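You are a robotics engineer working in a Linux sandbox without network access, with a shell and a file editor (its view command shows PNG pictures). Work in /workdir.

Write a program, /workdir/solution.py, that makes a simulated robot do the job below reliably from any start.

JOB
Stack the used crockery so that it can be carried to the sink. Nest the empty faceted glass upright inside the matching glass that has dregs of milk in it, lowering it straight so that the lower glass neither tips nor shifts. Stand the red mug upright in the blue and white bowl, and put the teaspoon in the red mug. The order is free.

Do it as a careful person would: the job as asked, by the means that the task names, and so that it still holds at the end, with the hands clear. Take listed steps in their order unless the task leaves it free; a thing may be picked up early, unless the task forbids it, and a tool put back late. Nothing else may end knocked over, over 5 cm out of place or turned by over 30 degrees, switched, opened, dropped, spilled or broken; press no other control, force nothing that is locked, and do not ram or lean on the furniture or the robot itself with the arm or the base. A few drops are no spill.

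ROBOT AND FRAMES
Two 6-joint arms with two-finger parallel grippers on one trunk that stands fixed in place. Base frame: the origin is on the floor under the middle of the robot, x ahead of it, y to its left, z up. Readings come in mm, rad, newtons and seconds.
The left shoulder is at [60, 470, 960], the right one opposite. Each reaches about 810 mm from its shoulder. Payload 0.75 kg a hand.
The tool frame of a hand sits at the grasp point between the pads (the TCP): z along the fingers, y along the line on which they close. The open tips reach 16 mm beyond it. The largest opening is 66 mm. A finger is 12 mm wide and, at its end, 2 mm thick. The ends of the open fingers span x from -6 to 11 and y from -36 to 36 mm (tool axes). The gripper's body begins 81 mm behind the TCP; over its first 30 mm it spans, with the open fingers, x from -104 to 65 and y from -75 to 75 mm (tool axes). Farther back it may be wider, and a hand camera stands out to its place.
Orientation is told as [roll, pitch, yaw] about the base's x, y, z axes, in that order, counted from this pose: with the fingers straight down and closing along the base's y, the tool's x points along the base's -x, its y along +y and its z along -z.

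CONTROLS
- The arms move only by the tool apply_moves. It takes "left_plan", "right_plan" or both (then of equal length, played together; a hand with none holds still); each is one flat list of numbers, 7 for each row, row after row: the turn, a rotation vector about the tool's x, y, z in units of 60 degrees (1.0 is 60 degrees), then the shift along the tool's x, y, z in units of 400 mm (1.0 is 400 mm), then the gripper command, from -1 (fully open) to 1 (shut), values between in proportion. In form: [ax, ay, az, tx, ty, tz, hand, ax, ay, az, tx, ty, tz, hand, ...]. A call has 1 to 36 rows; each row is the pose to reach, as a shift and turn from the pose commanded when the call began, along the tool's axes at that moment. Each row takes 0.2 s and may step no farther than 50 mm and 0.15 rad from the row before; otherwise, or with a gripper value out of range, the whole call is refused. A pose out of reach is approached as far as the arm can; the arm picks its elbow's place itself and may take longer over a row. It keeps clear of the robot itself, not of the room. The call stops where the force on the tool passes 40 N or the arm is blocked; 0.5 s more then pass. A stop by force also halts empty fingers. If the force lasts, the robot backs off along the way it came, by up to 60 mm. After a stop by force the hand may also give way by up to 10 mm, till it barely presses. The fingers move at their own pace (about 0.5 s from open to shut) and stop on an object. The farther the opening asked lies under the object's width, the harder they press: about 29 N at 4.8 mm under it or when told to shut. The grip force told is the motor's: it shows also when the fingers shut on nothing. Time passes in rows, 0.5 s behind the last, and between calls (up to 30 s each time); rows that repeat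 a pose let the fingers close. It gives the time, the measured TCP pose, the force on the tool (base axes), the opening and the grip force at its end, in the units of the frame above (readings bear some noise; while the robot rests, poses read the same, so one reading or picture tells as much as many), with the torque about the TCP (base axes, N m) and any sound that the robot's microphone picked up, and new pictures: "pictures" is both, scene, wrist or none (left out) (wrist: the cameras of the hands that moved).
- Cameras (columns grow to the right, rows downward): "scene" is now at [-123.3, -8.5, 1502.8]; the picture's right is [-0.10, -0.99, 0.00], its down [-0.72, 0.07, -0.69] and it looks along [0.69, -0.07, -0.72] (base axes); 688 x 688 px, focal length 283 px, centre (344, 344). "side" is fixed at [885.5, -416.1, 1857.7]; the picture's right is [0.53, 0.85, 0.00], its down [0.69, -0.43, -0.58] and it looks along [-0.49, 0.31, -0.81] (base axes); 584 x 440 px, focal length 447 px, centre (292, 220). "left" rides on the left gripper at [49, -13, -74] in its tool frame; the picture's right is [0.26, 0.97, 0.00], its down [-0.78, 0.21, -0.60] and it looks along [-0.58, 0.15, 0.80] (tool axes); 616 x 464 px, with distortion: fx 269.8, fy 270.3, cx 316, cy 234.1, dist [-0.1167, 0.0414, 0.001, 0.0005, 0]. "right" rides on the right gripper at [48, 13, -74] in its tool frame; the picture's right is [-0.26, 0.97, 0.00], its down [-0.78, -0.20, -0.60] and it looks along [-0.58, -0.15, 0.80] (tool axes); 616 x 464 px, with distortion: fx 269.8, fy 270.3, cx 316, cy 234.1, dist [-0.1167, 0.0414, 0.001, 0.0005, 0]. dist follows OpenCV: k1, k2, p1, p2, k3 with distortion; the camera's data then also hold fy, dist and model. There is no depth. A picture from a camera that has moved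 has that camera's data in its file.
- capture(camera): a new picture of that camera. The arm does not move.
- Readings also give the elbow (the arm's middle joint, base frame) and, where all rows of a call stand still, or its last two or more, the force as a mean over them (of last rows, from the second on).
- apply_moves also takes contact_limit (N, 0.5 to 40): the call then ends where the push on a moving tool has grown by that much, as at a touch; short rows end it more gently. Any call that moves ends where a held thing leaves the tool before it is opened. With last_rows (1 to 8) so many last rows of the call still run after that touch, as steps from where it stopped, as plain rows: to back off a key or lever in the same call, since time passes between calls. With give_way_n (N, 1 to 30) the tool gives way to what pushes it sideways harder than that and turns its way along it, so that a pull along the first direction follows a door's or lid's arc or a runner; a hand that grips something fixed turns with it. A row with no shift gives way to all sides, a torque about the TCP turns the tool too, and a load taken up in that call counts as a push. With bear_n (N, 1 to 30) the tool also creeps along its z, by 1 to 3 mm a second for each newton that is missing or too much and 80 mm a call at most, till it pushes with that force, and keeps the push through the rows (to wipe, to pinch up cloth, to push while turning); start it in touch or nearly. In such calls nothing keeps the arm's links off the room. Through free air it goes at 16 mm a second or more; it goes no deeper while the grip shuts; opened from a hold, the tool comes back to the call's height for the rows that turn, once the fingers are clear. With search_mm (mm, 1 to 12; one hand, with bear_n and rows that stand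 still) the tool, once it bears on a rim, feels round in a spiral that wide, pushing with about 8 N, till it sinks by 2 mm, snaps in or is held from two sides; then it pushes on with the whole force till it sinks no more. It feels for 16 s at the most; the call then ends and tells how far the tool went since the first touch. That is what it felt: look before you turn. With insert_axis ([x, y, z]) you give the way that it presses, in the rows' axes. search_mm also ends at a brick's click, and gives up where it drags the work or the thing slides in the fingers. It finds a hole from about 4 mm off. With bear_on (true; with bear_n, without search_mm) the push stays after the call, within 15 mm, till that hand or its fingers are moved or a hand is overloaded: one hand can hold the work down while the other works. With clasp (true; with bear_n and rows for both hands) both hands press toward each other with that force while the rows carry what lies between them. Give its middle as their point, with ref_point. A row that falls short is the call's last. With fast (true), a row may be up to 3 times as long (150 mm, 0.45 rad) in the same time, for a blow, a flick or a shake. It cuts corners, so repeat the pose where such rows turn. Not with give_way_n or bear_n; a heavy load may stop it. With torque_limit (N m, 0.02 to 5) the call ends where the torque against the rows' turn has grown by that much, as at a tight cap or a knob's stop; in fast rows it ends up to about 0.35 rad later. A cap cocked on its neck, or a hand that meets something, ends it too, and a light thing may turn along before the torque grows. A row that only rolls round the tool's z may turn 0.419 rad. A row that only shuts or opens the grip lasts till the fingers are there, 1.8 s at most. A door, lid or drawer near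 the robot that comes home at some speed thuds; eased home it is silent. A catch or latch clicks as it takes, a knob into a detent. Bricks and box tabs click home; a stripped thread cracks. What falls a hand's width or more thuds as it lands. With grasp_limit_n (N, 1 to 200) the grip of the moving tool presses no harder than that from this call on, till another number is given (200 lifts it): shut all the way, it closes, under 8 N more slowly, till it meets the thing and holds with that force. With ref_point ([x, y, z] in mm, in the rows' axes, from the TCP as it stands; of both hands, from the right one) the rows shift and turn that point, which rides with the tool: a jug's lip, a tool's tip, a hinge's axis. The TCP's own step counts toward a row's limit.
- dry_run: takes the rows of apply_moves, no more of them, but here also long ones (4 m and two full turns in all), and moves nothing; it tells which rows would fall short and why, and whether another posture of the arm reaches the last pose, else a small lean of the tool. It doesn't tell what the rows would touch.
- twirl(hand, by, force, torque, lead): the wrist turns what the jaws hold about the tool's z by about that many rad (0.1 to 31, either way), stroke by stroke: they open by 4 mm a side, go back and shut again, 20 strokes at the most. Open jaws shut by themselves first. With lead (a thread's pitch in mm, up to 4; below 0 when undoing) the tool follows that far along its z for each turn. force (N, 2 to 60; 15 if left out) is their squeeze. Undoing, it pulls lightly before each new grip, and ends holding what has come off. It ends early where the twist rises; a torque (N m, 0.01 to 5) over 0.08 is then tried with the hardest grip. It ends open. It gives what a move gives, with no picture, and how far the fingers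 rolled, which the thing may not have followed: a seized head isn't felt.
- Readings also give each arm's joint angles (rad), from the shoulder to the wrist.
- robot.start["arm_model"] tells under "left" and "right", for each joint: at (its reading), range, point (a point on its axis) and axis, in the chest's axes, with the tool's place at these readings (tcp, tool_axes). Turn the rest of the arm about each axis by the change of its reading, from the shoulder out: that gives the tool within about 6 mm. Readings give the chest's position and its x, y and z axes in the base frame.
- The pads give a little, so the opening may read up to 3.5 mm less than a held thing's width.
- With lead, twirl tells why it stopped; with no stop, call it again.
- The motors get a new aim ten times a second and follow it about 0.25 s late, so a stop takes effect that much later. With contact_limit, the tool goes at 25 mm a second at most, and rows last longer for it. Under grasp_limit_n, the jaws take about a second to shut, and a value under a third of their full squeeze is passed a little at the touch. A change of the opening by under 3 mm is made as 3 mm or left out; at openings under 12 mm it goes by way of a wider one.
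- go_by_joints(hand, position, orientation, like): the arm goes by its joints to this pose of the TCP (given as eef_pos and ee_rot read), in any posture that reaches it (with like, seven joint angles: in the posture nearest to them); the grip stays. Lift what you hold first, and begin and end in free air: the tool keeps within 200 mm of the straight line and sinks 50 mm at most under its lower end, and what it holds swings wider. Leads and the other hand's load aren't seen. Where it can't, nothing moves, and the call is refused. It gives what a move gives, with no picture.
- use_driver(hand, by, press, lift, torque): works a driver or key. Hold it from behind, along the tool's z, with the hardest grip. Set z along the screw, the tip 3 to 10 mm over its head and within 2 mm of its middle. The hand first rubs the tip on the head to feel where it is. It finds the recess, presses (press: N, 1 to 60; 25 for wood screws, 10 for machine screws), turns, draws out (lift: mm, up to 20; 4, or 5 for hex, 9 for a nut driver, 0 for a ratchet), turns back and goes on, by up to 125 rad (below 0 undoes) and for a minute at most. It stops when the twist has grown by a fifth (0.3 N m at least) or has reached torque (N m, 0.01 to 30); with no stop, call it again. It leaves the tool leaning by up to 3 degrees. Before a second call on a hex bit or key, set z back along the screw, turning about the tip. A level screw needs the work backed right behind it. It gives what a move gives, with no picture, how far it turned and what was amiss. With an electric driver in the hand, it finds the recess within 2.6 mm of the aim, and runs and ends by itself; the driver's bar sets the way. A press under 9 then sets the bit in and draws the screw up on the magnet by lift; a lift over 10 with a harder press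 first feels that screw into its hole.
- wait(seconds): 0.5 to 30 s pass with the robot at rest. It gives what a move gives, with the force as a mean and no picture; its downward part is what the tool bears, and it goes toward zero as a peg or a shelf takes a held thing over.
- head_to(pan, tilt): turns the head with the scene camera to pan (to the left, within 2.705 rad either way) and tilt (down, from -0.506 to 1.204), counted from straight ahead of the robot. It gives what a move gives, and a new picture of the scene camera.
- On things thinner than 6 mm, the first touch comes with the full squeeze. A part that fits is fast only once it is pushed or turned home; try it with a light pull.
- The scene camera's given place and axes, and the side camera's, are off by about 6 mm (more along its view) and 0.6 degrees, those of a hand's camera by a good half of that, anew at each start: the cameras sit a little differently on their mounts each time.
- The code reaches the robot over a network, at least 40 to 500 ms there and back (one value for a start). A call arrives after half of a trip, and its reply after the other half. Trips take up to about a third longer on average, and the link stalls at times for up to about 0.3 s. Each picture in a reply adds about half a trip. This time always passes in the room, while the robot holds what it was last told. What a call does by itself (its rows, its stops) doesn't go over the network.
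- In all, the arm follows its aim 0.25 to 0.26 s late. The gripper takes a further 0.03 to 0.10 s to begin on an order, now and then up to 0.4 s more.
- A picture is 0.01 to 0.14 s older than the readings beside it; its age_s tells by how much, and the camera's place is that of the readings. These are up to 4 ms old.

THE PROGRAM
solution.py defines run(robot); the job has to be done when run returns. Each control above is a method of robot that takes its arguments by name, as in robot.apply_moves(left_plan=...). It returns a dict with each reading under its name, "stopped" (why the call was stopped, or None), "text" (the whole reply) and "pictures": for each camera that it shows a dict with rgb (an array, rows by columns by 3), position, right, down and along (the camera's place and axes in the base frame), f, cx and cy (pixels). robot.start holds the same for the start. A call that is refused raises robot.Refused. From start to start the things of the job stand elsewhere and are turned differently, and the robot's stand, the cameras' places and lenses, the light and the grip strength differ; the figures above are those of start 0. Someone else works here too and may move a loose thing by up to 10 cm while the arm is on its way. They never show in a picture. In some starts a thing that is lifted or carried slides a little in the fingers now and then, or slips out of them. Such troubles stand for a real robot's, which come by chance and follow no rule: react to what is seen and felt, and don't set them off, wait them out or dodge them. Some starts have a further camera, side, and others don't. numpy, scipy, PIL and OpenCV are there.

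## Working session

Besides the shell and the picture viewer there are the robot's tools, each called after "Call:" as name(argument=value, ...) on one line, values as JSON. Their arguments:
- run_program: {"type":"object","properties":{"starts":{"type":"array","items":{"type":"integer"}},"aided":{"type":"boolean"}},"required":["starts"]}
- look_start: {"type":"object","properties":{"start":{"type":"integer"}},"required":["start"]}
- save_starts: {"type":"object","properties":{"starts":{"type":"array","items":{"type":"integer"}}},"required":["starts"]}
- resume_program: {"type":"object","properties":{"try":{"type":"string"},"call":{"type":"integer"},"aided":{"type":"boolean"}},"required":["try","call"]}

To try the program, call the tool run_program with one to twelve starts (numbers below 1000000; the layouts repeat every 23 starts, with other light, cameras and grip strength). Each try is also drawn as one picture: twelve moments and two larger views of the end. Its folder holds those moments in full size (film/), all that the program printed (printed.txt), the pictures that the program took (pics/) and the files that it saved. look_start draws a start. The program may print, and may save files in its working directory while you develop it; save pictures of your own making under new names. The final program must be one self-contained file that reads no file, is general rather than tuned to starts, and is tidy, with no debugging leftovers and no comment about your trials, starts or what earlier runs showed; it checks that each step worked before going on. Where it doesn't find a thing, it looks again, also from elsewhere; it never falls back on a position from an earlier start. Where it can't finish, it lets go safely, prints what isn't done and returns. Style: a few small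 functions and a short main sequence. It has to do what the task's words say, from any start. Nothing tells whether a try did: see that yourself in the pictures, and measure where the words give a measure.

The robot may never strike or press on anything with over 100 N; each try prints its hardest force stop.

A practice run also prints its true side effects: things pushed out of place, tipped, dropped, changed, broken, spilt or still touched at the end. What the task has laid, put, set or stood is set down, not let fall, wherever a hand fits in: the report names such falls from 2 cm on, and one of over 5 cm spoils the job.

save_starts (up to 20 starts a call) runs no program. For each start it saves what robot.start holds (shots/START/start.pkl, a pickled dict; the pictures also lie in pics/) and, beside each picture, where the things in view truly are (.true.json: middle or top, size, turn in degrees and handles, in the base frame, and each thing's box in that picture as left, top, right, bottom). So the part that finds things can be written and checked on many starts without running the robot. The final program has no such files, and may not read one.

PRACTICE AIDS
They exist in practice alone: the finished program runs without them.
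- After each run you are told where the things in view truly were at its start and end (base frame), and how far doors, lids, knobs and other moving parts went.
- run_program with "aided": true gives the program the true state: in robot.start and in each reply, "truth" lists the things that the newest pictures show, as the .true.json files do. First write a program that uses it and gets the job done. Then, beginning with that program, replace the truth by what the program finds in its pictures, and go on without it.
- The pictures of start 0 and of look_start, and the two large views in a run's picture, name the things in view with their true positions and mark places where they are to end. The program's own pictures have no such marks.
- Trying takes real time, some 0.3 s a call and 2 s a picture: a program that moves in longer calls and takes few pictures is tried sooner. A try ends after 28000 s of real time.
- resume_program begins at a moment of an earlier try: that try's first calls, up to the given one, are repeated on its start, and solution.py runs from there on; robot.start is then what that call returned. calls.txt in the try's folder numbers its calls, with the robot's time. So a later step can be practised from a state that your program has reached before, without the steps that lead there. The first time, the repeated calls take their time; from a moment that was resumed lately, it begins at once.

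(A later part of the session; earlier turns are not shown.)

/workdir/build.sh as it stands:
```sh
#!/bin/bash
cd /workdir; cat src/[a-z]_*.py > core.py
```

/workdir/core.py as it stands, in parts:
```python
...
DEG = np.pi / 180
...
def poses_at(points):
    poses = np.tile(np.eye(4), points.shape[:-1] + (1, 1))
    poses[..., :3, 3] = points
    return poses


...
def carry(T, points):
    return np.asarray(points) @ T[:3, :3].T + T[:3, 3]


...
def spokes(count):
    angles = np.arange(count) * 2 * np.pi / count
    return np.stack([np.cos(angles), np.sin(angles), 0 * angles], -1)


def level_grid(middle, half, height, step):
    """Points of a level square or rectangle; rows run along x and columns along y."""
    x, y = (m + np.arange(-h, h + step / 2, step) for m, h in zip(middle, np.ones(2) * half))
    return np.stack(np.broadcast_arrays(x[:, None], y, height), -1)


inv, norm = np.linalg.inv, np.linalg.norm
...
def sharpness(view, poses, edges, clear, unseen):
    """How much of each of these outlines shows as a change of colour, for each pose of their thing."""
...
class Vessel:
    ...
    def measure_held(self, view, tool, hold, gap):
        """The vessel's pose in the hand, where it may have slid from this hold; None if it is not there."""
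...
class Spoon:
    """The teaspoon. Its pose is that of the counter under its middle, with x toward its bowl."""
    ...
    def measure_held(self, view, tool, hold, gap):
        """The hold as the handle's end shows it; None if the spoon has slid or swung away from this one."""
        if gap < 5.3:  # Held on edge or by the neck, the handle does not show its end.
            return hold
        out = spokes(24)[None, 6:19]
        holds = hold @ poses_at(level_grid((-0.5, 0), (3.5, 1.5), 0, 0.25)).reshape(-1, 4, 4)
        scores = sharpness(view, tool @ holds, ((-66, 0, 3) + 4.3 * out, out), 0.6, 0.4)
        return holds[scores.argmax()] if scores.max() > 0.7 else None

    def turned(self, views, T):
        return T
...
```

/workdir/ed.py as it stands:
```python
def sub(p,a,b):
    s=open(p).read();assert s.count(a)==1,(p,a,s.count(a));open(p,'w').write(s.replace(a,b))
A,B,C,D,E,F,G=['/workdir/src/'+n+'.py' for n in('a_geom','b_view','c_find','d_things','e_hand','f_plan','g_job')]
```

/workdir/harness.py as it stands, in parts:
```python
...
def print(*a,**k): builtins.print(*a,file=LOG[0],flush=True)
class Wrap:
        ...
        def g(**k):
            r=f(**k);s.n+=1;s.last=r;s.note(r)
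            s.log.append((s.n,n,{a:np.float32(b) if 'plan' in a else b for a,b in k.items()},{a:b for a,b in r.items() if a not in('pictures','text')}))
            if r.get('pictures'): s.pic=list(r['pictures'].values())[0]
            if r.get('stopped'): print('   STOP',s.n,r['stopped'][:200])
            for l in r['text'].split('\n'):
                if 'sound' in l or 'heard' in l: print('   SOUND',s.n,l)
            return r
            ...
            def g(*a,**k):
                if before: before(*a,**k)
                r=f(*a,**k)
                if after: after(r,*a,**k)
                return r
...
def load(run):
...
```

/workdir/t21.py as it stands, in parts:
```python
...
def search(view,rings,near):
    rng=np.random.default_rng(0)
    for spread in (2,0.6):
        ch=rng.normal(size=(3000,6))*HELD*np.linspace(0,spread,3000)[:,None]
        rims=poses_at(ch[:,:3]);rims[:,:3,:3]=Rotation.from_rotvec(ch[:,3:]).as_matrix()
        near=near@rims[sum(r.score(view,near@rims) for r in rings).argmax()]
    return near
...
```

```bash
cd /workdir && python - <<'EOF'
from ed import *
sub(D,"""        \"\"\"The hold as the handle's end shows it; None if the spoon has slid or swung away from this one.\"\"\"
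        if gap < 5.3:  # Held on edge or by the neck, the handle does not show its end.
            return hold
        out = spokes(24)[None, 6:19]
        holds = hold @ poses_at(level_grid((-0.5, 0), (3.5, 1.5), 0, 0.25)).reshape(-1, 4, 4)
        scores = sharpness(view, tool @ holds, ((-66, 0, 3) + 4.3 * out, out), 0.6, 0.4)
        return holds[scores.argmax()] if scores.max() > 0.7 else None
""","""        \"\"\"The hold as the handle's end shows it; None if the spoon has slid or swung away from this one.\"\"\"
        if gap < 5.3:  # Held on edge or by the neck, the handle does not show its end.
            return hold
        out = np.r_[spokes(24)[6:19], [(0, 1, 0), (0, -1, 0)] * 4]
        middles = np.r_[[(-65, 0, 3)] * 13, np.linspace((-62, 0, 3), (-50, 0, 3.5), 8)]
        holds = hold @ poses_at(level_grid((0, 0), (7, 2), 0, 1 / 3)).reshape(-1, 4, 4)
        scores = sharpness(view, tool @ holds, np.array([[middles + 4.3 * out], [out]]), 0.5, 0.4)
        return holds[scores.argmax()] if scores.max() > 0.66 else None
""")
EOF
./build.sh; cat > t61.py <<'EOF'
from harness import *
from core import *
import glob
o=[]
for run in [r.split('/')[1] for a in sys.argv[1:] for r in sorted(glob.glob(f'runs/{a}*/log.pkl'))]:
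    L=load(run)
    for c in L.calls:
        if c[0]!='held' or c[1]!='teaspoon': continue
        v=L[c[2]];hold=inv(v.tool)@c[3];f=core.sharpness;last=[0]
        core.sharpness=lambda *a:(r:=f(*a),last.append(r.max()))[0]
        h=Spoon().measure_held(v,v.tool,hold,v.gap);core.sharpness=f
        o.append(f"{run[2:3]}/{run[9:]}:{c[2]} {last[-1]:.2f} "+('NONE' if h is None else f'{(inv(hold)@h)[0,3]:.0f},{(inv(hold)@h)[1,3]:.0f}'))
print(' | '.join(o))
EOF
python t61.py 017 016_start69 016_start7_ 015_start5
```

```text
7/69:42 0.94 3,0 | 7/69:51 0.93 2,-0 | 7/69:52 1.00 1,1 | 7/69:59 0.96 -2,-1 | 7/69:60 1.00 -0,1 | 7/72:30 1.00 3,-0 | 7/72:31 1.00 0,0 | 7/78:30 1.00 -0,-0 | 7/78:31 1.00 -1,-0 | 7/79:36 0.98 -0,-1 | 7/79:37 1.00 -1,1 | 7/80:39 0.87 3,1 | 7/80:40 0.86 1,-0 | 7/81:47 0.96 1,-0 | 7/81:54 0.93 4,-0 | 7/81:61 1.00 3,-0 | 7/81:62 1.00 -7,1 | 7/82:37 0.89 -1,1 | 7/82:38 0.88 -2,1 | 7/83:38 1.00 -0,-0 | 7/83:39 0.97 -0,-0 | 7/84:37 0.85 3,-0 | 7/84:44 0.84 2,0 | 7/84:45 0.73 -4,1 | 7/84:52 0.76 1,0 | 7/84:59 0.77 7,-0 | 7/84:60 0.81 -4,2 | 7/84:69 0.97 2,0 | 7/84:70 0.94 -0,0 | 7/84:83 0.97 -3,-1 | 7/84:84 1.00 -1,-1 | 7/85:30 0.00 -0,0 | 7/85:31 0.00 -0,-0 | 7/85:38 0.96 1,-0 | 7/85:39 1.00 -1,0 | 7/86:38 0.98 1,1 | 7/86:39 1.00 -1,-0 | 7/86:46 0.99 -1,-1 | 7/86:47 1.00 -1,1 | 7/87:32 0.97 -1,-0 | 7/87:41 0.99 0,-0 | 7/87:42 1.00 -2,-1 | 6/69:38 0.74 -1,1 | 6/69:39 0.76 -0,-0 | 6/69:46 0.68 2,-0 | 6/69:47 0.54 NONE | 6/69:54 0.77 -2,-0 | 5/50:38 0.81 1,1 | 5/50:39 0.83 -0,-1 | 5/51:30 0.79 1,-0 | 5/51:31 0.81 -2,-0 | 5/52:30 0.89 -1,-0 | 5/52:31 0.86 -2,-0 | 5/55:30 0.89 -0,0 | 5/55:31 0.89 -1,1 | 5/56:42 0.89 -1,-1 | 5/56:43 0.86 -2,1 | 5/57:30 0.79 -1,1 | 5/57:31 0.86 -2,-1
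```

Call:
run_program(starts=[88,89,90,91,92,93,94,95,96,97,98,99], aided=true)

```text
start 88: the program ran to its end; ended at 306 s after 185 calls; force stops 0; side effects: none; picture: runs/018_start88/film.png
truly, at the start (base frame, mm): faceted glass middle [481.0, -97.0, 965.0], turned 87.0 degrees; faceted glass middle [542.0, -288.0, 965.0], turned 174.0 degrees; mug middle [540.0, 36.0, 967.0], turned 36.0 degrees; cereal bowl middle [503.0, 323.0, 954.0], turned -169.0 degrees; teaspoon middle [436.0, 160.0, 927.0], turned 173.0 degrees; black probe middle [645.0, 478.0, 926.0], turned -90.0 degrees; red probe middle [670.0, 478.0, 926.0], turned -90.0 degrees
truly, at the end (base frame, mm): faceted glass middle [544.0, -287.0, 992.0], turned 70.0 degrees; faceted glass middle [544.0, -287.0, 965.0], turned 173.0 degrees; mug middle [514.0, 330.0, 980.0], turned 32.0 degrees; cereal bowl middle [503.0, 323.0, 954.0], turned -169.0 degrees; teaspoon middle [516.0, 330.0, 1003.0], turned -146.0 degrees; black probe middle [645.0, 478.0, 926.0], turned -90.0 degrees
truly, parts that move: multimeter dial turns from -90 (shut) to 90 (open) degrees: 0 at the start, 0 to 0 on the way, 0 at the end; tool drawer slides from 0 (shut) to 420 (open) mm: 0 at the start, 0 to 0 on the way, 0 at the end

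start 89: the program ran to its end; ended at 390 s after 220 calls; force stops 0; side effects: none; picture: runs/018_start89/film.png
truly, at the start (base frame, mm): faceted glass middle [351.0, -197.0, 965.0], turned -139.0 degrees; faceted glass middle [471.0, -397.0, 965.0], turned 24.0 degrees; mug middle [441.0, 113.0, 967.0], turned 89.0 degrees; cereal bowl middle [392.0, 280.0, 954.0], turned 170.0 degrees; teaspoon middle [344.0, 8.0, 927.0], turned 107.0 degrees; black probe middle [545.0, 378.0, 926.0], turned -90.0 degrees; red probe middle [570.0, 378.0, 926.0], turned -90.0 degrees; black test lead middle [584.0, 535.0, 923.0]; hob screw middle [590.0, -560.0, 928.0], turned -90.0 degrees; blanking cap middle [620.0, -430.0, 944.0], turned -90.0 degrees; red test lead middle [608.0, 495.0, 923.0]; cross-head screwdriver middle [550.0, -220.0, 934.0], turned 86.0 degrees; gas union middle [620.0, -430.0, 935.0], turned -90.0 degrees; hob screw middle [586.0, -650.0, 923.0], turned -87.0 degrees; plug fuse middle [619.0, 355.0, 923.0], turned -82.0 degrees; hob screw middle [612.0, -618.0, 923.0], turned 47.0 degrees
truly, at the end (base frame, mm): faceted glass middle [471.0, -397.0, 994.0], turned 175.0 degrees; faceted glass middle [471.0, -397.0, 965.0], turned 23.0 degrees; mug middle [397.0, 291.0, 980.0], turned 72.0 degrees; cereal bowl middle [392.0, 280.0, 954.0], turned 171.0 degrees; teaspoon middle [401.0, 255.0, 1006.0], turned 114.0 degrees; black probe middle [545.0, 378.0, 926.0], turned -90.0 degrees; red probe middle [570.0, 378.0, 926.0], turned -90.0 degrees; black test lead middle [584.0, 535.0, 923.0]; red test lead middle [608.0, 495.0, 923.0]; hob screw middle [590.0, -560.0, 928.0], turned -90.0 degrees; cross-head screwdriver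 middle [550.0, -220.0, 934.0], turned 86.0 degrees; blanking cap middle [620.0, -430.0, 944.0], turned -90.0 degrees; gas union middle [620.0, -430.0, 935.0], turned -90.0 degrees; hob screw middle [586.0, -650.0, 923.0], turned -87.0 degrees; hob screw middle [612.0, -618.0, 923.0], turned 47.0 degrees
truly, parts that move: tool drawer slides from 0 (shut) to 420 (open) mm: 0 at the start, 0 to 0 on the way, 0 at the end; crockery door turns from 0 (shut) to 100 (open) degrees: 0 at the start, 0 to 0 on the way, 0 at the end

start 90: the program ran to its end; ended at 297 s after 172 calls; force stops 0; side effects: none; picture: runs/018_start90/film.png
truly, at the start (base frame, mm): faceted glass middle [417.0, -47.0, 965.0], turned 74.0 degrees; faceted glass middle [483.0, -412.0, 965.0], turned 68.0 degrees; mug middle [510.0, 131.0, 967.0], turned -84.0 degrees; cereal bowl middle [477.0, 338.0, 954.0], turned 9.0 degrees; teaspoon middle [402.0, 157.0, 927.0], turned 81.0 degrees; black probe middle [645.0, 478.0, 926.0], turned -90.0 degrees; red probe middle [670.0, 478.0, 926.0], turned -90.0 degrees
truly, at the end (base frame, mm): faceted glass middle [483.0, -412.0, 992.0], turned 42.0 degrees; faceted glass middle [483.0, -412.0, 965.0], turned 68.0 degrees; mug middle [481.0, 325.0, 979.0], turned -69.0 degrees; cereal bowl middle [477.0, 338.0, 954.0], turned 9.0 degrees; teaspoon middle [469.0, 326.0, 1000.0], turned 79.0 degrees; black probe middle [645.0, 478.0, 926.0], turned -90.0 degrees
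truly, parts that move: tool drawer slides from 0 (shut) to 420 (open) mm: 0 at the start, 0 to 0 on the way, 0 at the end

start 91: the program ran to its end; ended at 868 s after 433 calls; force stops 0; side effects: none; picture: runs/018_start91/film.png
truly, at the start (base frame, mm): faceted glass middle [382.0, -254.0, 965.0], turned -117.0 degrees; faceted glass middle [408.0, -407.0, 965.0], turned 86.0 degrees; mug middle [461.0, -100.0, 967.0], turned 97.0 degrees; cereal bowl middle [399.0, 123.0, 954.0], turned -53.0 degrees; teaspoon middle [328.0, -109.0, 927.0], turned 102.0 degrees; cross-head screwdriver middle [550.0, -320.0, 934.0], turned 86.0 degrees; black test lead middle [584.0, 435.0, 923.0]; black probe middle [545.0, 278.0, 926.0], turned -90.0 degrees; red test lead middle [608.0, 395.0, 923.0]; red probe middle [570.0, 278.0, 926.0], turned -90.0 degrees; pliers middle [621.0, -302.0, 928.0], turned -81.0 degrees; spanner middle [575.0, -90.0, 924.0], turned -107.0 degrees
truly, at the end (base frame, mm): faceted glass middle [409.0, -406.0, 996.0], turned -125.0 degrees; faceted glass middle [409.0, -407.0, 965.0], turned 86.0 degrees; mug middle [461.0, -100.0, 967.0], turned 97.0 degrees; cereal bowl middle [399.0, 123.0, 954.0], turned -53.0 degrees; teaspoon middle [485.0, -116.0, 991.0], turned -164.0 degrees; cross-head screwdriver middle [550.0, -320.0, 934.0], turned 86.0 degrees; black test lead middle [584.0, 435.0, 923.0]; black probe middle [545.0, 278.0, 926.0], turned -90.0 degrees; blanking cap middle [620.0, -530.0, 944.0], turned -90.0 degrees; gas union middle [620.0, -530.0, 935.0], turned -90.0 degrees; red test lead middle [608.0, 395.0, 923.0]; red probe middle [570.0, 278.0, 926.0], turned -90.0 degrees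; hob screw middle [590.0, -660.0, 928.0], turned -90.0 degrees; pliers middle [621.0, -302.0, 928.0], turned -81.0 degrees
truly, parts that move: multimeter dial turns from -90 (shut) to 90 (open) degrees: 0 at the start, 0 to 0 on the way, 0 at the end; tool drawer slides from 0 (shut) to 420 (open) mm: 0 at the start, 0 to 0 on the way, 0 at the end; crockery door turns from 0 (shut) to 100 (open) degrees: 0 at the start, 0 to 0 on the way, 0 at the end
c28 Trouble: the empty glass is no longer where it was.
c112 Trouble: the fingers do not get round the red mug.
c146 Trouble: the fingers do not get round the red mug.
c180 Trouble: the fingers do not get round the red mug.
c215 Trouble: the fingers do not get round the red mug.
c249 Trouble: the fingers do not get round the red mug.
c284 Trouble: the fingers do not get round the red mug.
c318 Trouble: the fingers do not get round the red mug.
c318 Not done: the red mug is not in the bowl.
c352 Trouble: the teaspoon is not between the fingers.
c369 Trouble: the teaspoon is no longer where it was.

start 92: the program ran to its end; ended at 1630 s after 579 calls; force stops 0; side effects: mug tipped; mug was dropped, not set down; mug was let fall 5 cm into its place; picture: runs/018_start92/film.png
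truly, at the start (base frame, mm): faceted glass middle [527.0, -132.0, 965.0], turned 124.0 degrees; faceted glass middle [541.0, -402.0, 965.0], turned -56.0 degrees; mug middle [542.0, 7.0, 967.0], turned 81.0 degrees; cereal bowl middle [455.0, 228.0, 954.0], turned 135.0 degrees; teaspoon middle [418.0, 30.0, 927.0], turned 98.0 degrees; black probe middle [645.0, 377.0, 926.0], turned -90.0 degrees; red probe middle [670.0, 377.0, 926.0], turned -90.0 degrees; cross-head screwdriver middle [650.0, -220.0, 934.0], turned 86.0 degrees
truly, at the end (base frame, mm): faceted glass middle [539.0, -401.0, 997.0], turned 108.0 degrees; faceted glass middle [540.0, -401.0, 965.0], turned -53.0 degrees; mug middle [471.0, 238.0, 979.0], turned 79.0 degrees; cereal bowl middle [462.0, 235.0, 954.0], turned 137.0 degrees; teaspoon middle [418.0, 30.0, 927.0], turned 98.0 degrees; black probe middle [645.0, 377.0, 926.0], turned -90.0 degrees
truly, parts that move: multimeter dial turns from -90 (shut) to 90 (open) degrees: 0 at the start, 0 to 0 on the way, 0 at the end; tool drawer slides from 0 (shut) to 420 (open) mm: 0 at the start, 0 to 0 on the way, 0 at the end
c101 Trouble: the red mug is not between the fingers.
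c142 Trouble: the red mug is not between the fingers.
c171 Trouble: the red mug does not show in the hand.
c172 Trouble: the red mug is not between the fingers.
c219 Trouble: the red mug is nowhere to be seen.
c262 Trouble: the red mug is nowhere to be seen.
c305 Trouble: the red mug is nowhere to be seen.
c305 Not done: the red mug is not in the bowl.
c344 Trouble: the red mug is nowhere to be seen.
c383 Trouble: the red mug is nowhere to be seen.
c422 Trouble: the red mug is nowhere to be seen.
c461 Trouble: the red mug is nowhere to be seen.
c500 Trouble: the red mug is nowhere to be seen.
c539 Trouble: the red mug is nowhere to be seen.
c578 Trouble: the red mug is nowhere to be seen.
c578 Not done: the teaspoon is not in the red mug.

start 93: the program ran to its end; ended at 400 s after 201 calls; force stops 0; side effects: none; picture: runs/018_start93/film.png
truly, at the start (base frame, mm): faceted glass middle [385.0, -42.0, 965.0], turned 0.0 degrees; faceted glass middle [464.0, -300.0, 965.0], turned -175.0 degrees; mug middle [415.0, 207.0, 967.0], turned -90.0 degrees; cereal bowl middle [304.0, 398.0, 954.0], turned 148.0 degrees; teaspoon middle [267.0, 196.0, 927.0], turned -129.0 degrees; hob screw middle [536.0, -500.0, 923.0], turned -87.0 degrees; hob screw middle [540.0, -410.0, 928.0], turned -90.0 degrees; hob screw middle [562.0, -468.0, 923.0], turned 47.0 degrees; spanner middle [545.0, 315.0, 923.0], turned -42.0 degrees; insulating tape middle [550.0, -630.0, 929.0], turned -90.0 degrees; spanner middle [525.0, 160.0, 924.0], turned -107.0 degrees; blanking cap middle [570.0, -280.0, 944.0], turned -90.0 degrees; gas union middle [570.0, -280.0, 935.0], turned -90.0 degrees; tool drawer middle [465.0, -431.0, 774.0], slid to 0.0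 (shut 0.0, open 420.0); black probe middle [495.0, 528.0, 926.0], turned -90.0 degrees; hob screw middle [654.0, -430.0, 932.0], turned -90.0 degrees
truly, at the end (base frame, mm): faceted glass middle [462.0, -299.0, 998.0], turned -37.0 degrees; faceted glass middle [463.0, -299.0, 965.0], turned -173.0 degrees; mug middle [308.0, 386.0, 981.0], turned -76.0 degrees; cereal bowl middle [304.0, 398.0, 954.0], turned 148.0 degrees; teaspoon middle [319.0, 418.0, 1004.0], turned -133.0 degrees; black probe middle [495.0, 528.0, 926.0], turned -90.0 degrees; red probe middle [520.0, 528.0, 926.0], turned -90.0 degrees; hob screw middle [536.0, -500.0, 923.0], turned -87.0 degrees; hob screw middle [540.0, -410.0, 928.0], turned -90.0 degrees; hob screw middle [562.0, -468.0, 923.0], turned 47.0 degrees; plug fuse middle [569.0, 505.0, 923.0], turned -82.0 degrees; spanner middle [545.0, 315.0, 923.0], turned -42.0 degrees; insulating tape middle [550.0, -630.0, 929.0], turned -90.0 degrees; red test lead middle [558.0, 645.0, 923.0]; black test lead middle [534.0, 685.0, 923.0]; plug fuse middle [614.0, 530.0, 923.0], turned -82.0 degrees
truly, parts that move: tool drawer slides from 0 (shut) to 420 (open) mm: 0 at the start, 0 to 0 on the way, 0 at the end
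c92 Trouble: the red mug is not between the fingers.

start 94: the program ran to its end; ended at 300 s after 180 calls; force stops 0; side effects: none; picture: runs/018_start94/film.png
truly, at the start (base frame, mm): faceted glass middle [485.0, -198.0, 965.0], turned -20.0 degrees; faceted glass middle [435.0, -442.0, 965.0], turned 76.0 degrees; mug middle [422.0, 134.0, 967.0], turned 160.0 degrees; cereal bowl middle [436.0, 358.0, 954.0], turned -169.0 degrees; teaspoon middle [409.0, -57.0, 927.0], turned -55.0 degrees; black probe middle [645.0, 428.0, 926.0], turned -90.0 degrees; red probe middle [670.0, 428.0, 926.0], turned -90.0 degrees
truly, at the end (base frame, mm): faceted glass middle [434.0, -442.0, 994.0], turned -55.0 degrees; faceted glass middle [434.0, -442.0, 965.0], turned 75.0 degrees; mug middle [430.0, 353.0, 981.0], turned -160.0 degrees; cereal bowl middle [439.0, 357.0, 954.0], turned -168.0 degrees; teaspoon middle [438.0, 339.0, 1004.0], turned 83.0 degrees; black probe middle [645.0, 428.0, 926.0], turned -90.0 degrees
truly, parts that move: multimeter dial turns from -90 (shut) to 90 (open) degrees: 0 at the start, 0 to 0 on the way, 0 at the end; tool drawer slides from 0 (shut) to 420 (open) mm: 0 at the start, 0 to 0 on the way, 0 at the end; crockery door turns from 0 (shut) to 100 (open) degrees: 0 at the start, 0 to 0 on the way, 0 at the end

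start 95: the program ran to its end; ended at 375 s after 202 calls; force stops 0; side effects: none; picture: runs/018_start95/film.png
truly, at the start (base frame, mm): faceted glass middle [425.0, -44.0, 965.0], turned -174.0 degrees; faceted glass middle [463.0, -277.0, 965.0], turned 10.0 degrees; mug middle [488.0, 83.0, 967.0], turned -18.0 degrees; cereal bowl middle [440.0, 404.0, 954.0], turned 142.0 degrees; teaspoon middle [371.0, 220.0, 927.0], turned 178.0 degrees; hob screw middle [636.0, -500.0, 923.0], turned -87.0 degrees; hob screw middle [640.0, -410.0, 928.0], turned -90.0 degrees; hob screw middle [662.0, -468.0, 923.0], turned 47.0 degrees; insulating tape middle [650.0, -630.0, 929.0], turned -90.0 degrees
truly, at the end (base frame, mm): faceted glass middle [463.0, -277.0, 998.0], turned -178.0 degrees; faceted glass middle [463.0, -277.0, 965.0], turned 10.0 degrees; mug middle [453.0, 403.0, 980.0], turned -2.0 degrees; cereal bowl middle [440.0, 404.0, 954.0], turned 142.0 degrees; teaspoon middle [449.0, 416.0, 1002.0], turned -133.0 degrees; black probe middle [595.0, 528.0, 926.0], turned -90.0 degrees; red probe middle [620.0, 528.0, 926.0], turned -90.0 degrees; hob screw middle [636.0, -500.0, 923.0], turned -87.0 degrees; hob screw middle [640.0, -410.0, 928.0], turned -90.0 degrees; hob screw middle [662.0, -468.0, 923.0], turned 47.0 degrees
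truly, parts that move: tool drawer slides from 0 (shut) to 420 (open) mm: 0 at the start, 0 to 0 on the way, 0 at the end
c93 Trouble: the red mug is not between the fingers.

start 96: the program ran to its end; ended at 1615 s after 603 calls; force stops 0; side effects: mug tipped; picture: runs/018_start96/film.png
truly, at the start (base frame, mm): faceted glass middle [348.0, -135.0, 965.0], turned -56.0 degrees; faceted glass middle [443.0, -378.0, 965.0], turned 24.0 degrees; mug middle [399.0, 5.0, 967.0], turned -72.0 degrees; cereal bowl middle [403.0, 349.0, 954.0], turned 119.0 degrees; teaspoon middle [298.0, 128.0, 927.0], turned -99.0 degrees; black probe middle [545.0, 478.0, 926.0], turned -90.0 degrees; red probe middle [570.0, 478.0, 926.0], turned -90.0 degrees; hob screw middle [590.0, -460.0, 928.0], turned -90.0 degrees; hob screw middle [586.0, -550.0, 923.0], turned -87.0 degrees; hob screw middle [612.0, -518.0, 923.0], turned 47.0 degrees; plug fuse middle [619.0, 455.0, 923.0], turned -82.0 degrees; black test lead middle [584.0, 635.0, 923.0]; red test lead middle [608.0, 595.0, 923.0]; blanking cap middle [620.0, -330.0, 944.0], turned -90.0 degrees; gas union middle [620.0, -330.0, 935.0], turned -90.0 degrees; insulating tape middle [600.0, -680.0, 929.0], turned -90.0 degrees
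truly, at the end (base frame, mm): faceted glass middle [443.0, -378.0, 997.0], turned -97.0 degrees; faceted glass middle [443.0, -378.0, 965.0], turned 25.0 degrees; mug middle [418.0, 179.0, 951.0], turned -69.0 degrees; cereal bowl middle [403.0, 349.0, 954.0], turned 119.0 degrees; teaspoon middle [298.0, 128.0, 927.0], turned -99.0 degrees; black probe middle [545.0, 478.0, 926.0], turned -90.0 degrees; red probe middle [570.0, 478.0, 926.0], turned -90.0 degrees; hob screw middle [590.0, -460.0, 928.0], turned -90.0 degrees; hob screw middle [586.0, -550.0, 923.0], turned -87.0 degrees; hob screw middle [612.0, -518.0, 923.0], turned 47.0 degrees; plug fuse middle [619.0, 455.0, 923.0], turned -82.0 degrees; black test lead middle [584.0, 635.0, 923.0]; red test lead middle [608.0, 595.0, 923.0]; blanking cap middle [620.0, -330.0, 944.0], turned -90.0 degrees; gas union middle [620.0, -330.0, 935.0], turned -90.0 degrees; spanner middle [595.0, 265.0, 923.0], turned -42.0 degrees
truly, parts that move: tool drawer slides from 0 (shut) to 420 (open) mm: 0 at the start, 0 to 0 on the way, 0 at the end; multimeter dial turns from -90 (shut) to 90 (open) degrees: 0 at the start, 0 to 0 on the way, 0 at the end
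c93 Trouble: the red mug is not between the fingers.
c122 Trouble: the red mug is not between the fingers.
c169 Trouble: the red mug is nowhere to be seen.
c210 Trouble: the red mug is nowhere to be seen.
c251 Trouble: the red mug is nowhere to be seen.
c292 Trouble: the red mug is nowhere to be seen.
c335 Trouble: the red mug is nowhere to be seen.
c335 Not done: the red mug is not in the bowl.
c372 Trouble: the red mug is nowhere to be seen.
c411 Trouble: the red mug is nowhere to be seen.
c450 Trouble: the red mug is nowhere to be seen.
c489 Trouble: the red mug is nowhere to be seen.
c526 Trouble: the red mug is nowhere to be seen.
c565 Trouble: the red mug is nowhere to be seen.
c602 Trouble: the red mug is nowhere to be seen.
c602 Not done: the teaspoon is not in the red mug.

start 97: the program ran to its end; ended at 311 s after 173 calls; force stops 0; side effects: none; picture: runs/018_start97/film.png
truly, at the start (base frame, mm): faceted glass middle [475.0, -188.0, 965.0], turned 166.0 degrees; faceted glass middle [446.0, -304.0, 965.0], turned 71.0 degrees; mug middle [538.0, 89.0, 967.0], turned -84.0 degrees; cereal bowl middle [467.0, 345.0, 954.0], turned 121.0 degrees; teaspoon middle [409.0, 88.0, 927.0], turned -105.0 degrees; black probe middle [645.0, 478.0, 926.0], turned -90.0 degrees; red probe middle [670.0, 478.0, 926.0], turned -90.0 degrees
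truly, at the end (base frame, mm): faceted glass middle [446.0, -304.0, 997.0], turned 168.0 degrees; faceted glass middle [446.0, -304.0, 965.0], turned 71.0 degrees; mug middle [470.0, 332.0, 980.0], turned -83.0 degrees; cereal bowl middle [468.0, 345.0, 954.0], turned 120.0 degrees; teaspoon middle [485.0, 352.0, 1003.0], turned -176.0 degrees; black probe middle [645.0, 478.0, 926.0], turned -90.0 degrees
truly, parts that move: tool drawer slides from 0 (shut) to 420 (open) mm: 0 at the start, 0 to 0 on the way, 0 at the end

start 98: the program ran to its end; ended at 289 s after 172 calls; force stops 0; side effects: none; picture: runs/018_start98/film.png
truly, at the start (base frame, mm): faceted glass middle [423.0, -198.0, 965.0], turned -37.0 degrees; faceted glass middle [426.0, -442.0, 965.0], turned -19.0 degrees; mug middle [470.0, 80.0, 967.0], turned -60.0 degrees; cereal bowl middle [412.0, 274.0, 954.0], turned -21.0 degrees; teaspoon middle [380.0, 80.0, 927.0], turned -90.0 degrees; black probe middle [595.0, 428.0, 926.0], turned -90.0 degrees; red probe middle [620.0, 428.0, 926.0], turned -90.0 degrees; hob screw middle [640.0, -510.0, 928.0], turned -90.0 degrees; black test lead middle [634.0, 585.0, 923.0]; hob screw middle [636.0, -600.0, 923.0], turned -87.0 degrees; red test lead middle [658.0, 545.0, 923.0]; blanking cap middle [670.0, -380.0, 944.0], turned -90.0 degrees; hob screw middle [662.0, -568.0, 923.0], turned 47.0 degrees; plug fuse middle [669.0, 405.0, 923.0], turned -82.0 degrees; gas union middle [670.0, -380.0, 935.0], turned -90.0 degrees; cross-head screwdriver middle [600.0, -170.0, 934.0], turned 86.0 degrees
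truly, at the end (base frame, mm): faceted glass middle [425.0, -441.0, 995.0], turned -98.0 degrees; faceted glass middle [425.0, -441.0, 965.0], turned -18.0 degrees; mug middle [419.0, 262.0, 979.0], turned -61.0 degrees; cereal bowl middle [412.0, 274.0, 954.0], turned -21.0 degrees; teaspoon middle [426.0, 293.0, 1001.0], turned -137.0 degrees; black probe middle [595.0, 428.0, 926.0], turned -90.0 degrees; red probe middle [620.0, 428.0, 926.0], turned -90.0 degrees; hob screw middle [640.0, -510.0, 928.0], turned -90.0 degrees; black test lead middle [634.0, 585.0, 923.0]; hob screw middle [636.0, -600.0, 923.0], turned -87.0 degrees; red test lead middle [658.0, 545.0, 923.0]; blanking cap middle [670.0, -380.0, 944.0], turned -90.0 degrees
truly, parts that move: tool drawer slides from 0 (shut) to 420 (open) mm: 0 at the start, 0 to 0 on the way, 0 at the end

start 99: the program ran to its end; ended at 433 s after 226 calls; force stops 0; side effects: none; picture: runs/018_start99/film.png
truly, at the start (base frame, mm): faceted glass middle [548.0, -246.0, 965.0], turned -18.0 degrees; faceted glass middle [448.0, -396.0, 965.0], turned -158.0 degrees; mug middle [567.0, 11.0, 967.0], turned 72.0 degrees; cereal bowl middle [475.0, 251.0, 954.0], turned -109.0 degrees; teaspoon middle [440.0, -92.0, 927.0], turned -110.0 degrees; black probe middle [645.0, 377.0, 926.0], turned -90.0 degrees; red probe middle [670.0, 377.0, 926.0], turned -90.0 degrees
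truly, at the end (base frame, mm): faceted glass middle [448.0, -395.0, 992.0], turned -4.0 degrees; faceted glass middle [448.0, -395.0, 965.0], turned -159.0 degrees; mug middle [485.0, 260.0, 980.0], turned 53.0 degrees; cereal bowl middle [476.0, 250.0, 954.0], turned -108.0 degrees; teaspoon middle [495.0, 249.0, 1004.0], turned -173.0 degrees; black probe middle [645.0, 377.0, 926.0], turned -90.0 degrees
truly, parts that move: multimeter dial turns from -90 (shut) to 90 (open) degrees: 0 at the start, 0 to 0 on the way, 0 at the end; tool drawer slides from 0 (shut) to 420 (open) mm: 0 at the start, 0 to 0 on the way, 0 at the end; crockery door turns from 0 (shut) to 100 (open) degrees: 0 at the start, 0 to 0 on the way, 0 at the end
```

```bash
cd /workdir; cat > t62.py <<'EOF'
import glob,re
from harness import *
from core import *
# every loaded move that ended in a loss
for run in [r.split('/')[1] for a in sys.argv[1:] for r in sorted(glob.glob(f'runs/{a}*/log.pkl'))]:
    D=pickle.load(open(f'runs/{run}/log.pkl','rb'));M=D['moves']
    for i,(n,name,k,r) in enumerate(M):
        if r.get('stopped') and 'left the tool' in r['stopped']:
            side='left' if 'left_plan' in k else 'right'
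            held=[c for c in D['calls'] if c[0]=='held' and D['views'][c[2]]['call']<=n]
            j=max(j for j in range(i) if M[j][1]=='apply_moves');p=M[j][3]
            c=held[-1];v=D['views'][c[2]];T=c[4] if c[4] is not None else c[3];g=inv(T)@v['tool']
            row=int(re.search(r'row (\d+)',r['stopped']).group(1))
            d=np.array(r[side+'_eef_pos'])-p[side+'_eef_pos']
            print(run,n,c[1],'row',row,'of',len(k[side+'_plan'])//7,'moved',d,'gap',p[side+'_finger_gap'],r[side+'_finger_gap'],'F',p[side+'_gripper_force'],r[side+'_gripper_force'],'tilt',round(np.arcsin(g[2,0])/DEG),'tipdepth',carry(g,(3.5,0,16))[2].round(),'thud' if 'thud' in str(r) else '')
EOF
python t62.py 012 013 015 016 017 018
```

```text
013_start1 44 empty glass row 17 of 22 moved [  30.  -128.3  102.8] gap 3.3 0.0 F 21.0 16.5 tilt 10 tipdepth -15.0 
013_start1 333 red mug row 8 of 23 moved [-18.6  30.6  28.2] gap 3.7 0.0 F 20.7 16.8 tilt 1 tipdepth -15.0 
013_start7 60 empty glass row 6 of 24 moved [-2.  -5.1 31.6] gap 2.4 0.0 F 32.9 25.5 tilt 0 tipdepth -15.0 
013_start7 157 red mug row 14 of 33 moved [-32.1  90.1  49.8] gap 5.6 0.0 F 32.9 25.3 tilt 45 tipdepth -8.0 
016_start1 43 empty glass row 15 of 22 moved [  31.4 -115.2  118.1] gap 3.7 0.0 F 21.2 16.8 tilt 10 tipdepth -21.0 
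016_start1 391 teaspoon row 14 of 36 moved [ 11.2  34.6 109.9] gap 8.1 0.0 F 21.3 16.1 tilt -10 tipdepth -1.0 
016_start1 424 teaspoon row 7 of 14 moved [  2.1  -3.8 100.1] gap 4.8 0.0 F 20.9 14.8 tilt 25 tipdepth 0.0 
016_start15 92 empty glass row 11 of 21 moved [ 30.9 -39.6  85.5] gap 5.1 0.0 F 32.1 24.5 tilt 28 tipdepth -16.0 
016_start65 104 red mug row 9 of 29 moved [-3.4 51.1 54.1] gap 6.8 0.0 F 33.6 25.4 tilt 37 tipdepth -17.0 
016_start69 252 teaspoon row 21 of 36 moved [-54.5 131.1 159.6] gap 8.2 0.0 F 30.7 24.0 tilt -40 tipdepth 3.0 thud
017_start69 104 red mug row 11 of 29 moved [-18.3  56.4  68.8] gap 6.7 0.0 F 31.0 24.4 tilt 47 tipdepth -10.0 
017_start81 213 teaspoon row 7 of 34 moved [ 4.8  8.9 62.7] gap 7.0 0.0 F 24.3 19.1 tilt -35 tipdepth 2.0 
017_start83 92 red mug row 8 of 22 moved [-1.  30.6 66.2] gap 6.9 0.0 F 23.8 18.8 tilt 27 tipdepth -22.0 
017_start87 155 teaspoon row 8 of 34 moved [22.3 43.9 49. ] gap 6.9 0.0 F 32.8 25.4 tilt -30 tipdepth 3.0 
018_start91 352 teaspoon row 6 of 33 moved [ 5.3  3.1 64.3] gap 7.0 0.0 F 25.0 18.9 tilt -35 tipdepth 2.0 
018_start92 101 red mug row 5 of 36 moved [-2.9  3.5 35.9] gap 5.0 0.0 F 20.7 16.4 tilt 63 tipdepth 0.0 
018_start92 142 red mug row 36 of 36 moved [-70.5 267.  107.4] gap 3.6 0.0 F 20.9 16.1 tilt 52 tipdepth 3.0 
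018_start92 172 red mug row 6 of 9 moved [  0.7   0.1 102.9] gap 4.3 0.0 F 20.8 16.5 tilt 10 tipdepth -27.0 
018_start93 92 red mug row 11 of 23 moved [-29.4  49.2  84.5] gap 3.7 0.0 F 21.1 16.5 tilt 1 tipdepth -26.0 
018_start95 93 red mug row 6 of 27 moved [-3.6 33.1 37. ] gap 6.6 0.0 F 20.0 15.9 tilt 29 tipdepth -19.0 
018_start96 93 red mug row 10 of 26 moved [ 4.8 92.6 46.4] gap 7.2 0.0 F 28.1 22.1 tilt 27 tipdepth -23.0 
018_start96 122 red mug row 14 of 26 moved [ 2.  93.4 96.1] gap 5.8 0.0 F 28.4 22.3 tilt 18 tipdepth -24.0 
```

```bash
cd /workdir && grep -B9 -m2 "Trouble: the fingers" runs/018_start91/log.txt | cut -c1-220; echo; grep -n "HELD red\|Trouble: the red mug [id].* not\|carried\|PLAN.*mug\|STOP\|SOUND\|let go" runs/018_start92/log.txt | cut -c1-200 | tail -22
```

```text
 v24 c91 red mug: a=1.00 [ 460.  -115.8 1015. ] yaw -0 tilt 0.0 d [ 0.  -0.4 -0. ] | err [-3.3  3.   0.5] true yaw 97.0 tilt 0
  located red mug [ 460.  -115.8 1015. ] yaw 100 tilt 0.0 | err [-3.3  3.   0.5] true yaw 97.0 tilt 0
PLAN t172 red mug right tilt 60 [0.5 0.1 1.9 1.4 0.6 1.4]  [ 2.1  0.2 -0.1 -4.3 -0.   3.5] [-0.9 -0.1  1.7] 47
 v25 c93 bowl: a=0.92 [393.4 126.  988. ] yaw -0 tilt 0.0 d [0.3 0.6 0. ] | err [-5.6  3.   0. ] true yaw -53.0 tilt 0
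 v26 c95 bowl: a=1.00 [393.2 125.2 988. ] yaw -0 tilt 0.0 d [-0.3 -0.8 -0. ] | err [-5.8  2.2  0. ] true yaw -53.0 tilt 0
  located bowl [393.2 125.2 988. ] yaw -0 tilt 0.0 | err [-5.8  2.2  0. ] true yaw -53.0 tilt 0
 v27 c97 red mug: a=1.00 [ 459.5 -116.2 1017. ] yaw 100 tilt 0.0 d [-0.4 -0.4  2. ] | err [-3.8  2.6  2.5] true yaw 97.0 tilt 0
 v28 c99 red mug: a=1.00 [ 459.8 -115.9 1016.4] yaw 100 tilt 0.0 d [ 0.3  0.3 -0.7] | err [-3.5  3.   1.9] true yaw 97.0 tilt 0
   lower c112 left 8.4 gap 27.8 off [-0.6 -1.9] 26:24.4/6 .. 13:9.9/6 10:8.2/5 7:8.2/7 4:8.4/11 1:8.3/10 10:8.4/6
Trouble: the fingers do not get round the red mug.
--
 v32 c127 red mug: a=1.00 [ 460.2 -115.7 1015. ] yaw -0 tilt 0.0 d [ 0.1 -0.4 -0. ] | err [-3.2  3.2  0.5] true yaw 97.0 tilt 0
  located red mug [ 460.2 -115.7 1015. ] yaw 100 tilt 0.0 | err [-3.2  3.2  0.5] true yaw 97.0 tilt 0
PLAN t246 red mug right tilt 60 [0.5 0.1 1.9 1.4 0.5 1.4]  [ 2.1  0.2 -0.3 -4.3  0.   3.4] [-0.8  0.   1.7] 61
 v33 c129 bowl: a=0.96 [393.4 125.7 988. ] yaw 0 tilt 0.0 d [0.5 0.3 0. ] | err [-5.6  2.7  0. ] true yaw -53.0 tilt 0
 v34 c131 bowl: a=1.00 [393.5 125.5 988. ] yaw 0 tilt 0.0 d [ 0.1 -0.2 -0. ] | err [-5.5  2.5  0. ] true yaw -53.0 tilt 0
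  located bowl [393.5 125.5 988. ] yaw 0 tilt 0.0 | err [-5.5  2.5  0. ] true yaw -53.0 tilt 0
 v35 c133 red mug: a=1.00 [ 459.7 -116.1 1016.8] yaw 100 tilt 0.0 d [-0.5 -0.5  1.8] | err [-3.6  2.7  2.3] true yaw 97.0 tilt 0
 v36 c135 red mug: a=1.00 [ 460.  -116.1 1016.5] yaw 100 tilt 0.0 d [ 0.3  0.1 -0.3] | err [-3.3  2.8  2. ] true yaw 97.0 tilt 0
   lower c146 left 8.1 gap 27.8 off [-0.3 -1.1] 25:22.1/6 .. 13:9.9/4 10:8.1/6 7:8.0/7 4:7.9/11 1:8.0/11 10:8.1/2
Trouble: the fingers do not get round the red mug.

21:  carried c46 t104 lowest 123 off [3.  0.7] [0.1 0.2 1.1 0.2 1.6 2.4]
25:  let go 5.0 [ 546.5 -399.6 1045.3] yaw -15 tilt 1.0
36:PLAN t168 red mug left tilt 60 [-0.9  0.6  1.2  0.6  0.3  2.4]  [-1.  -1.8  3.8  1.9 -1.5  2. ] [-1.7  1.3 -0.3] 12
40: v21 c100 HELD red mug: a=1.00 [ 537.7  -14.  1014.8] yaw 74 tilt 5.5 hold [ -0.8 -37.4  13.4] chg [-3.2  0.9 10.3 -7.1 -2.8 -0.7] | err [-1.1  4.3 -1.7] true yaw 74.0 tilt 5
42:   STOP 101 stopped in row 5 (left hand): the held thing left the tool; the commanded pose is now the measured one
43:Trouble: the red mug is not between the fingers.
44:  let go 0.0 None
52:PLAN t240 red mug left tilt 50 [-0.8  0.6  1.1 -0.5  0.7 -2.6]  [-0.8 -0.1  0.7  1.8  0.1  2.1] [-0.6  0.6 -0.4] 27
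57: v28 c141 HELD red mug: a=1.00 [ 515.6  -39.4 1015.7] yaw 68 tilt 1.4 hold [ -3.7 -35.   13.6] chg [-11.2   3.3  14.4  -1.4  -2.1  -1. ] | err [-2.5  3.4 -0.8] true yaw 62.0 tilt 6
59:   STOP 142 stopped in row 36 (left hand): the held thing left the tool; the commanded pose is now the measured one
60:Trouble: the red mug is not between the fingers.
61:  let go 0.0 None
69:PLAN t324 red mug left tilt 10 [-0.5  0.1  1.6 -0.2  1.3 -2.3]  [-0.8  0.2  0.3  1.9  0.3  2.1] [-0.9  0.5 -0.8] 44
73: v35 c171 HELD red mug: a=0.42 None  | err [ -2.2   9.3 -13.2] true yaw 50.0 tilt 21
74:Trouble: the red mug does not show in the hand.
75:   STOP 172 stopped in row 6 (left hand): the held thing left the tool; the commanded pose is now the measured one
76:Trouble: the red mug is not between the fingers.
77:  let go 0.0 None
```

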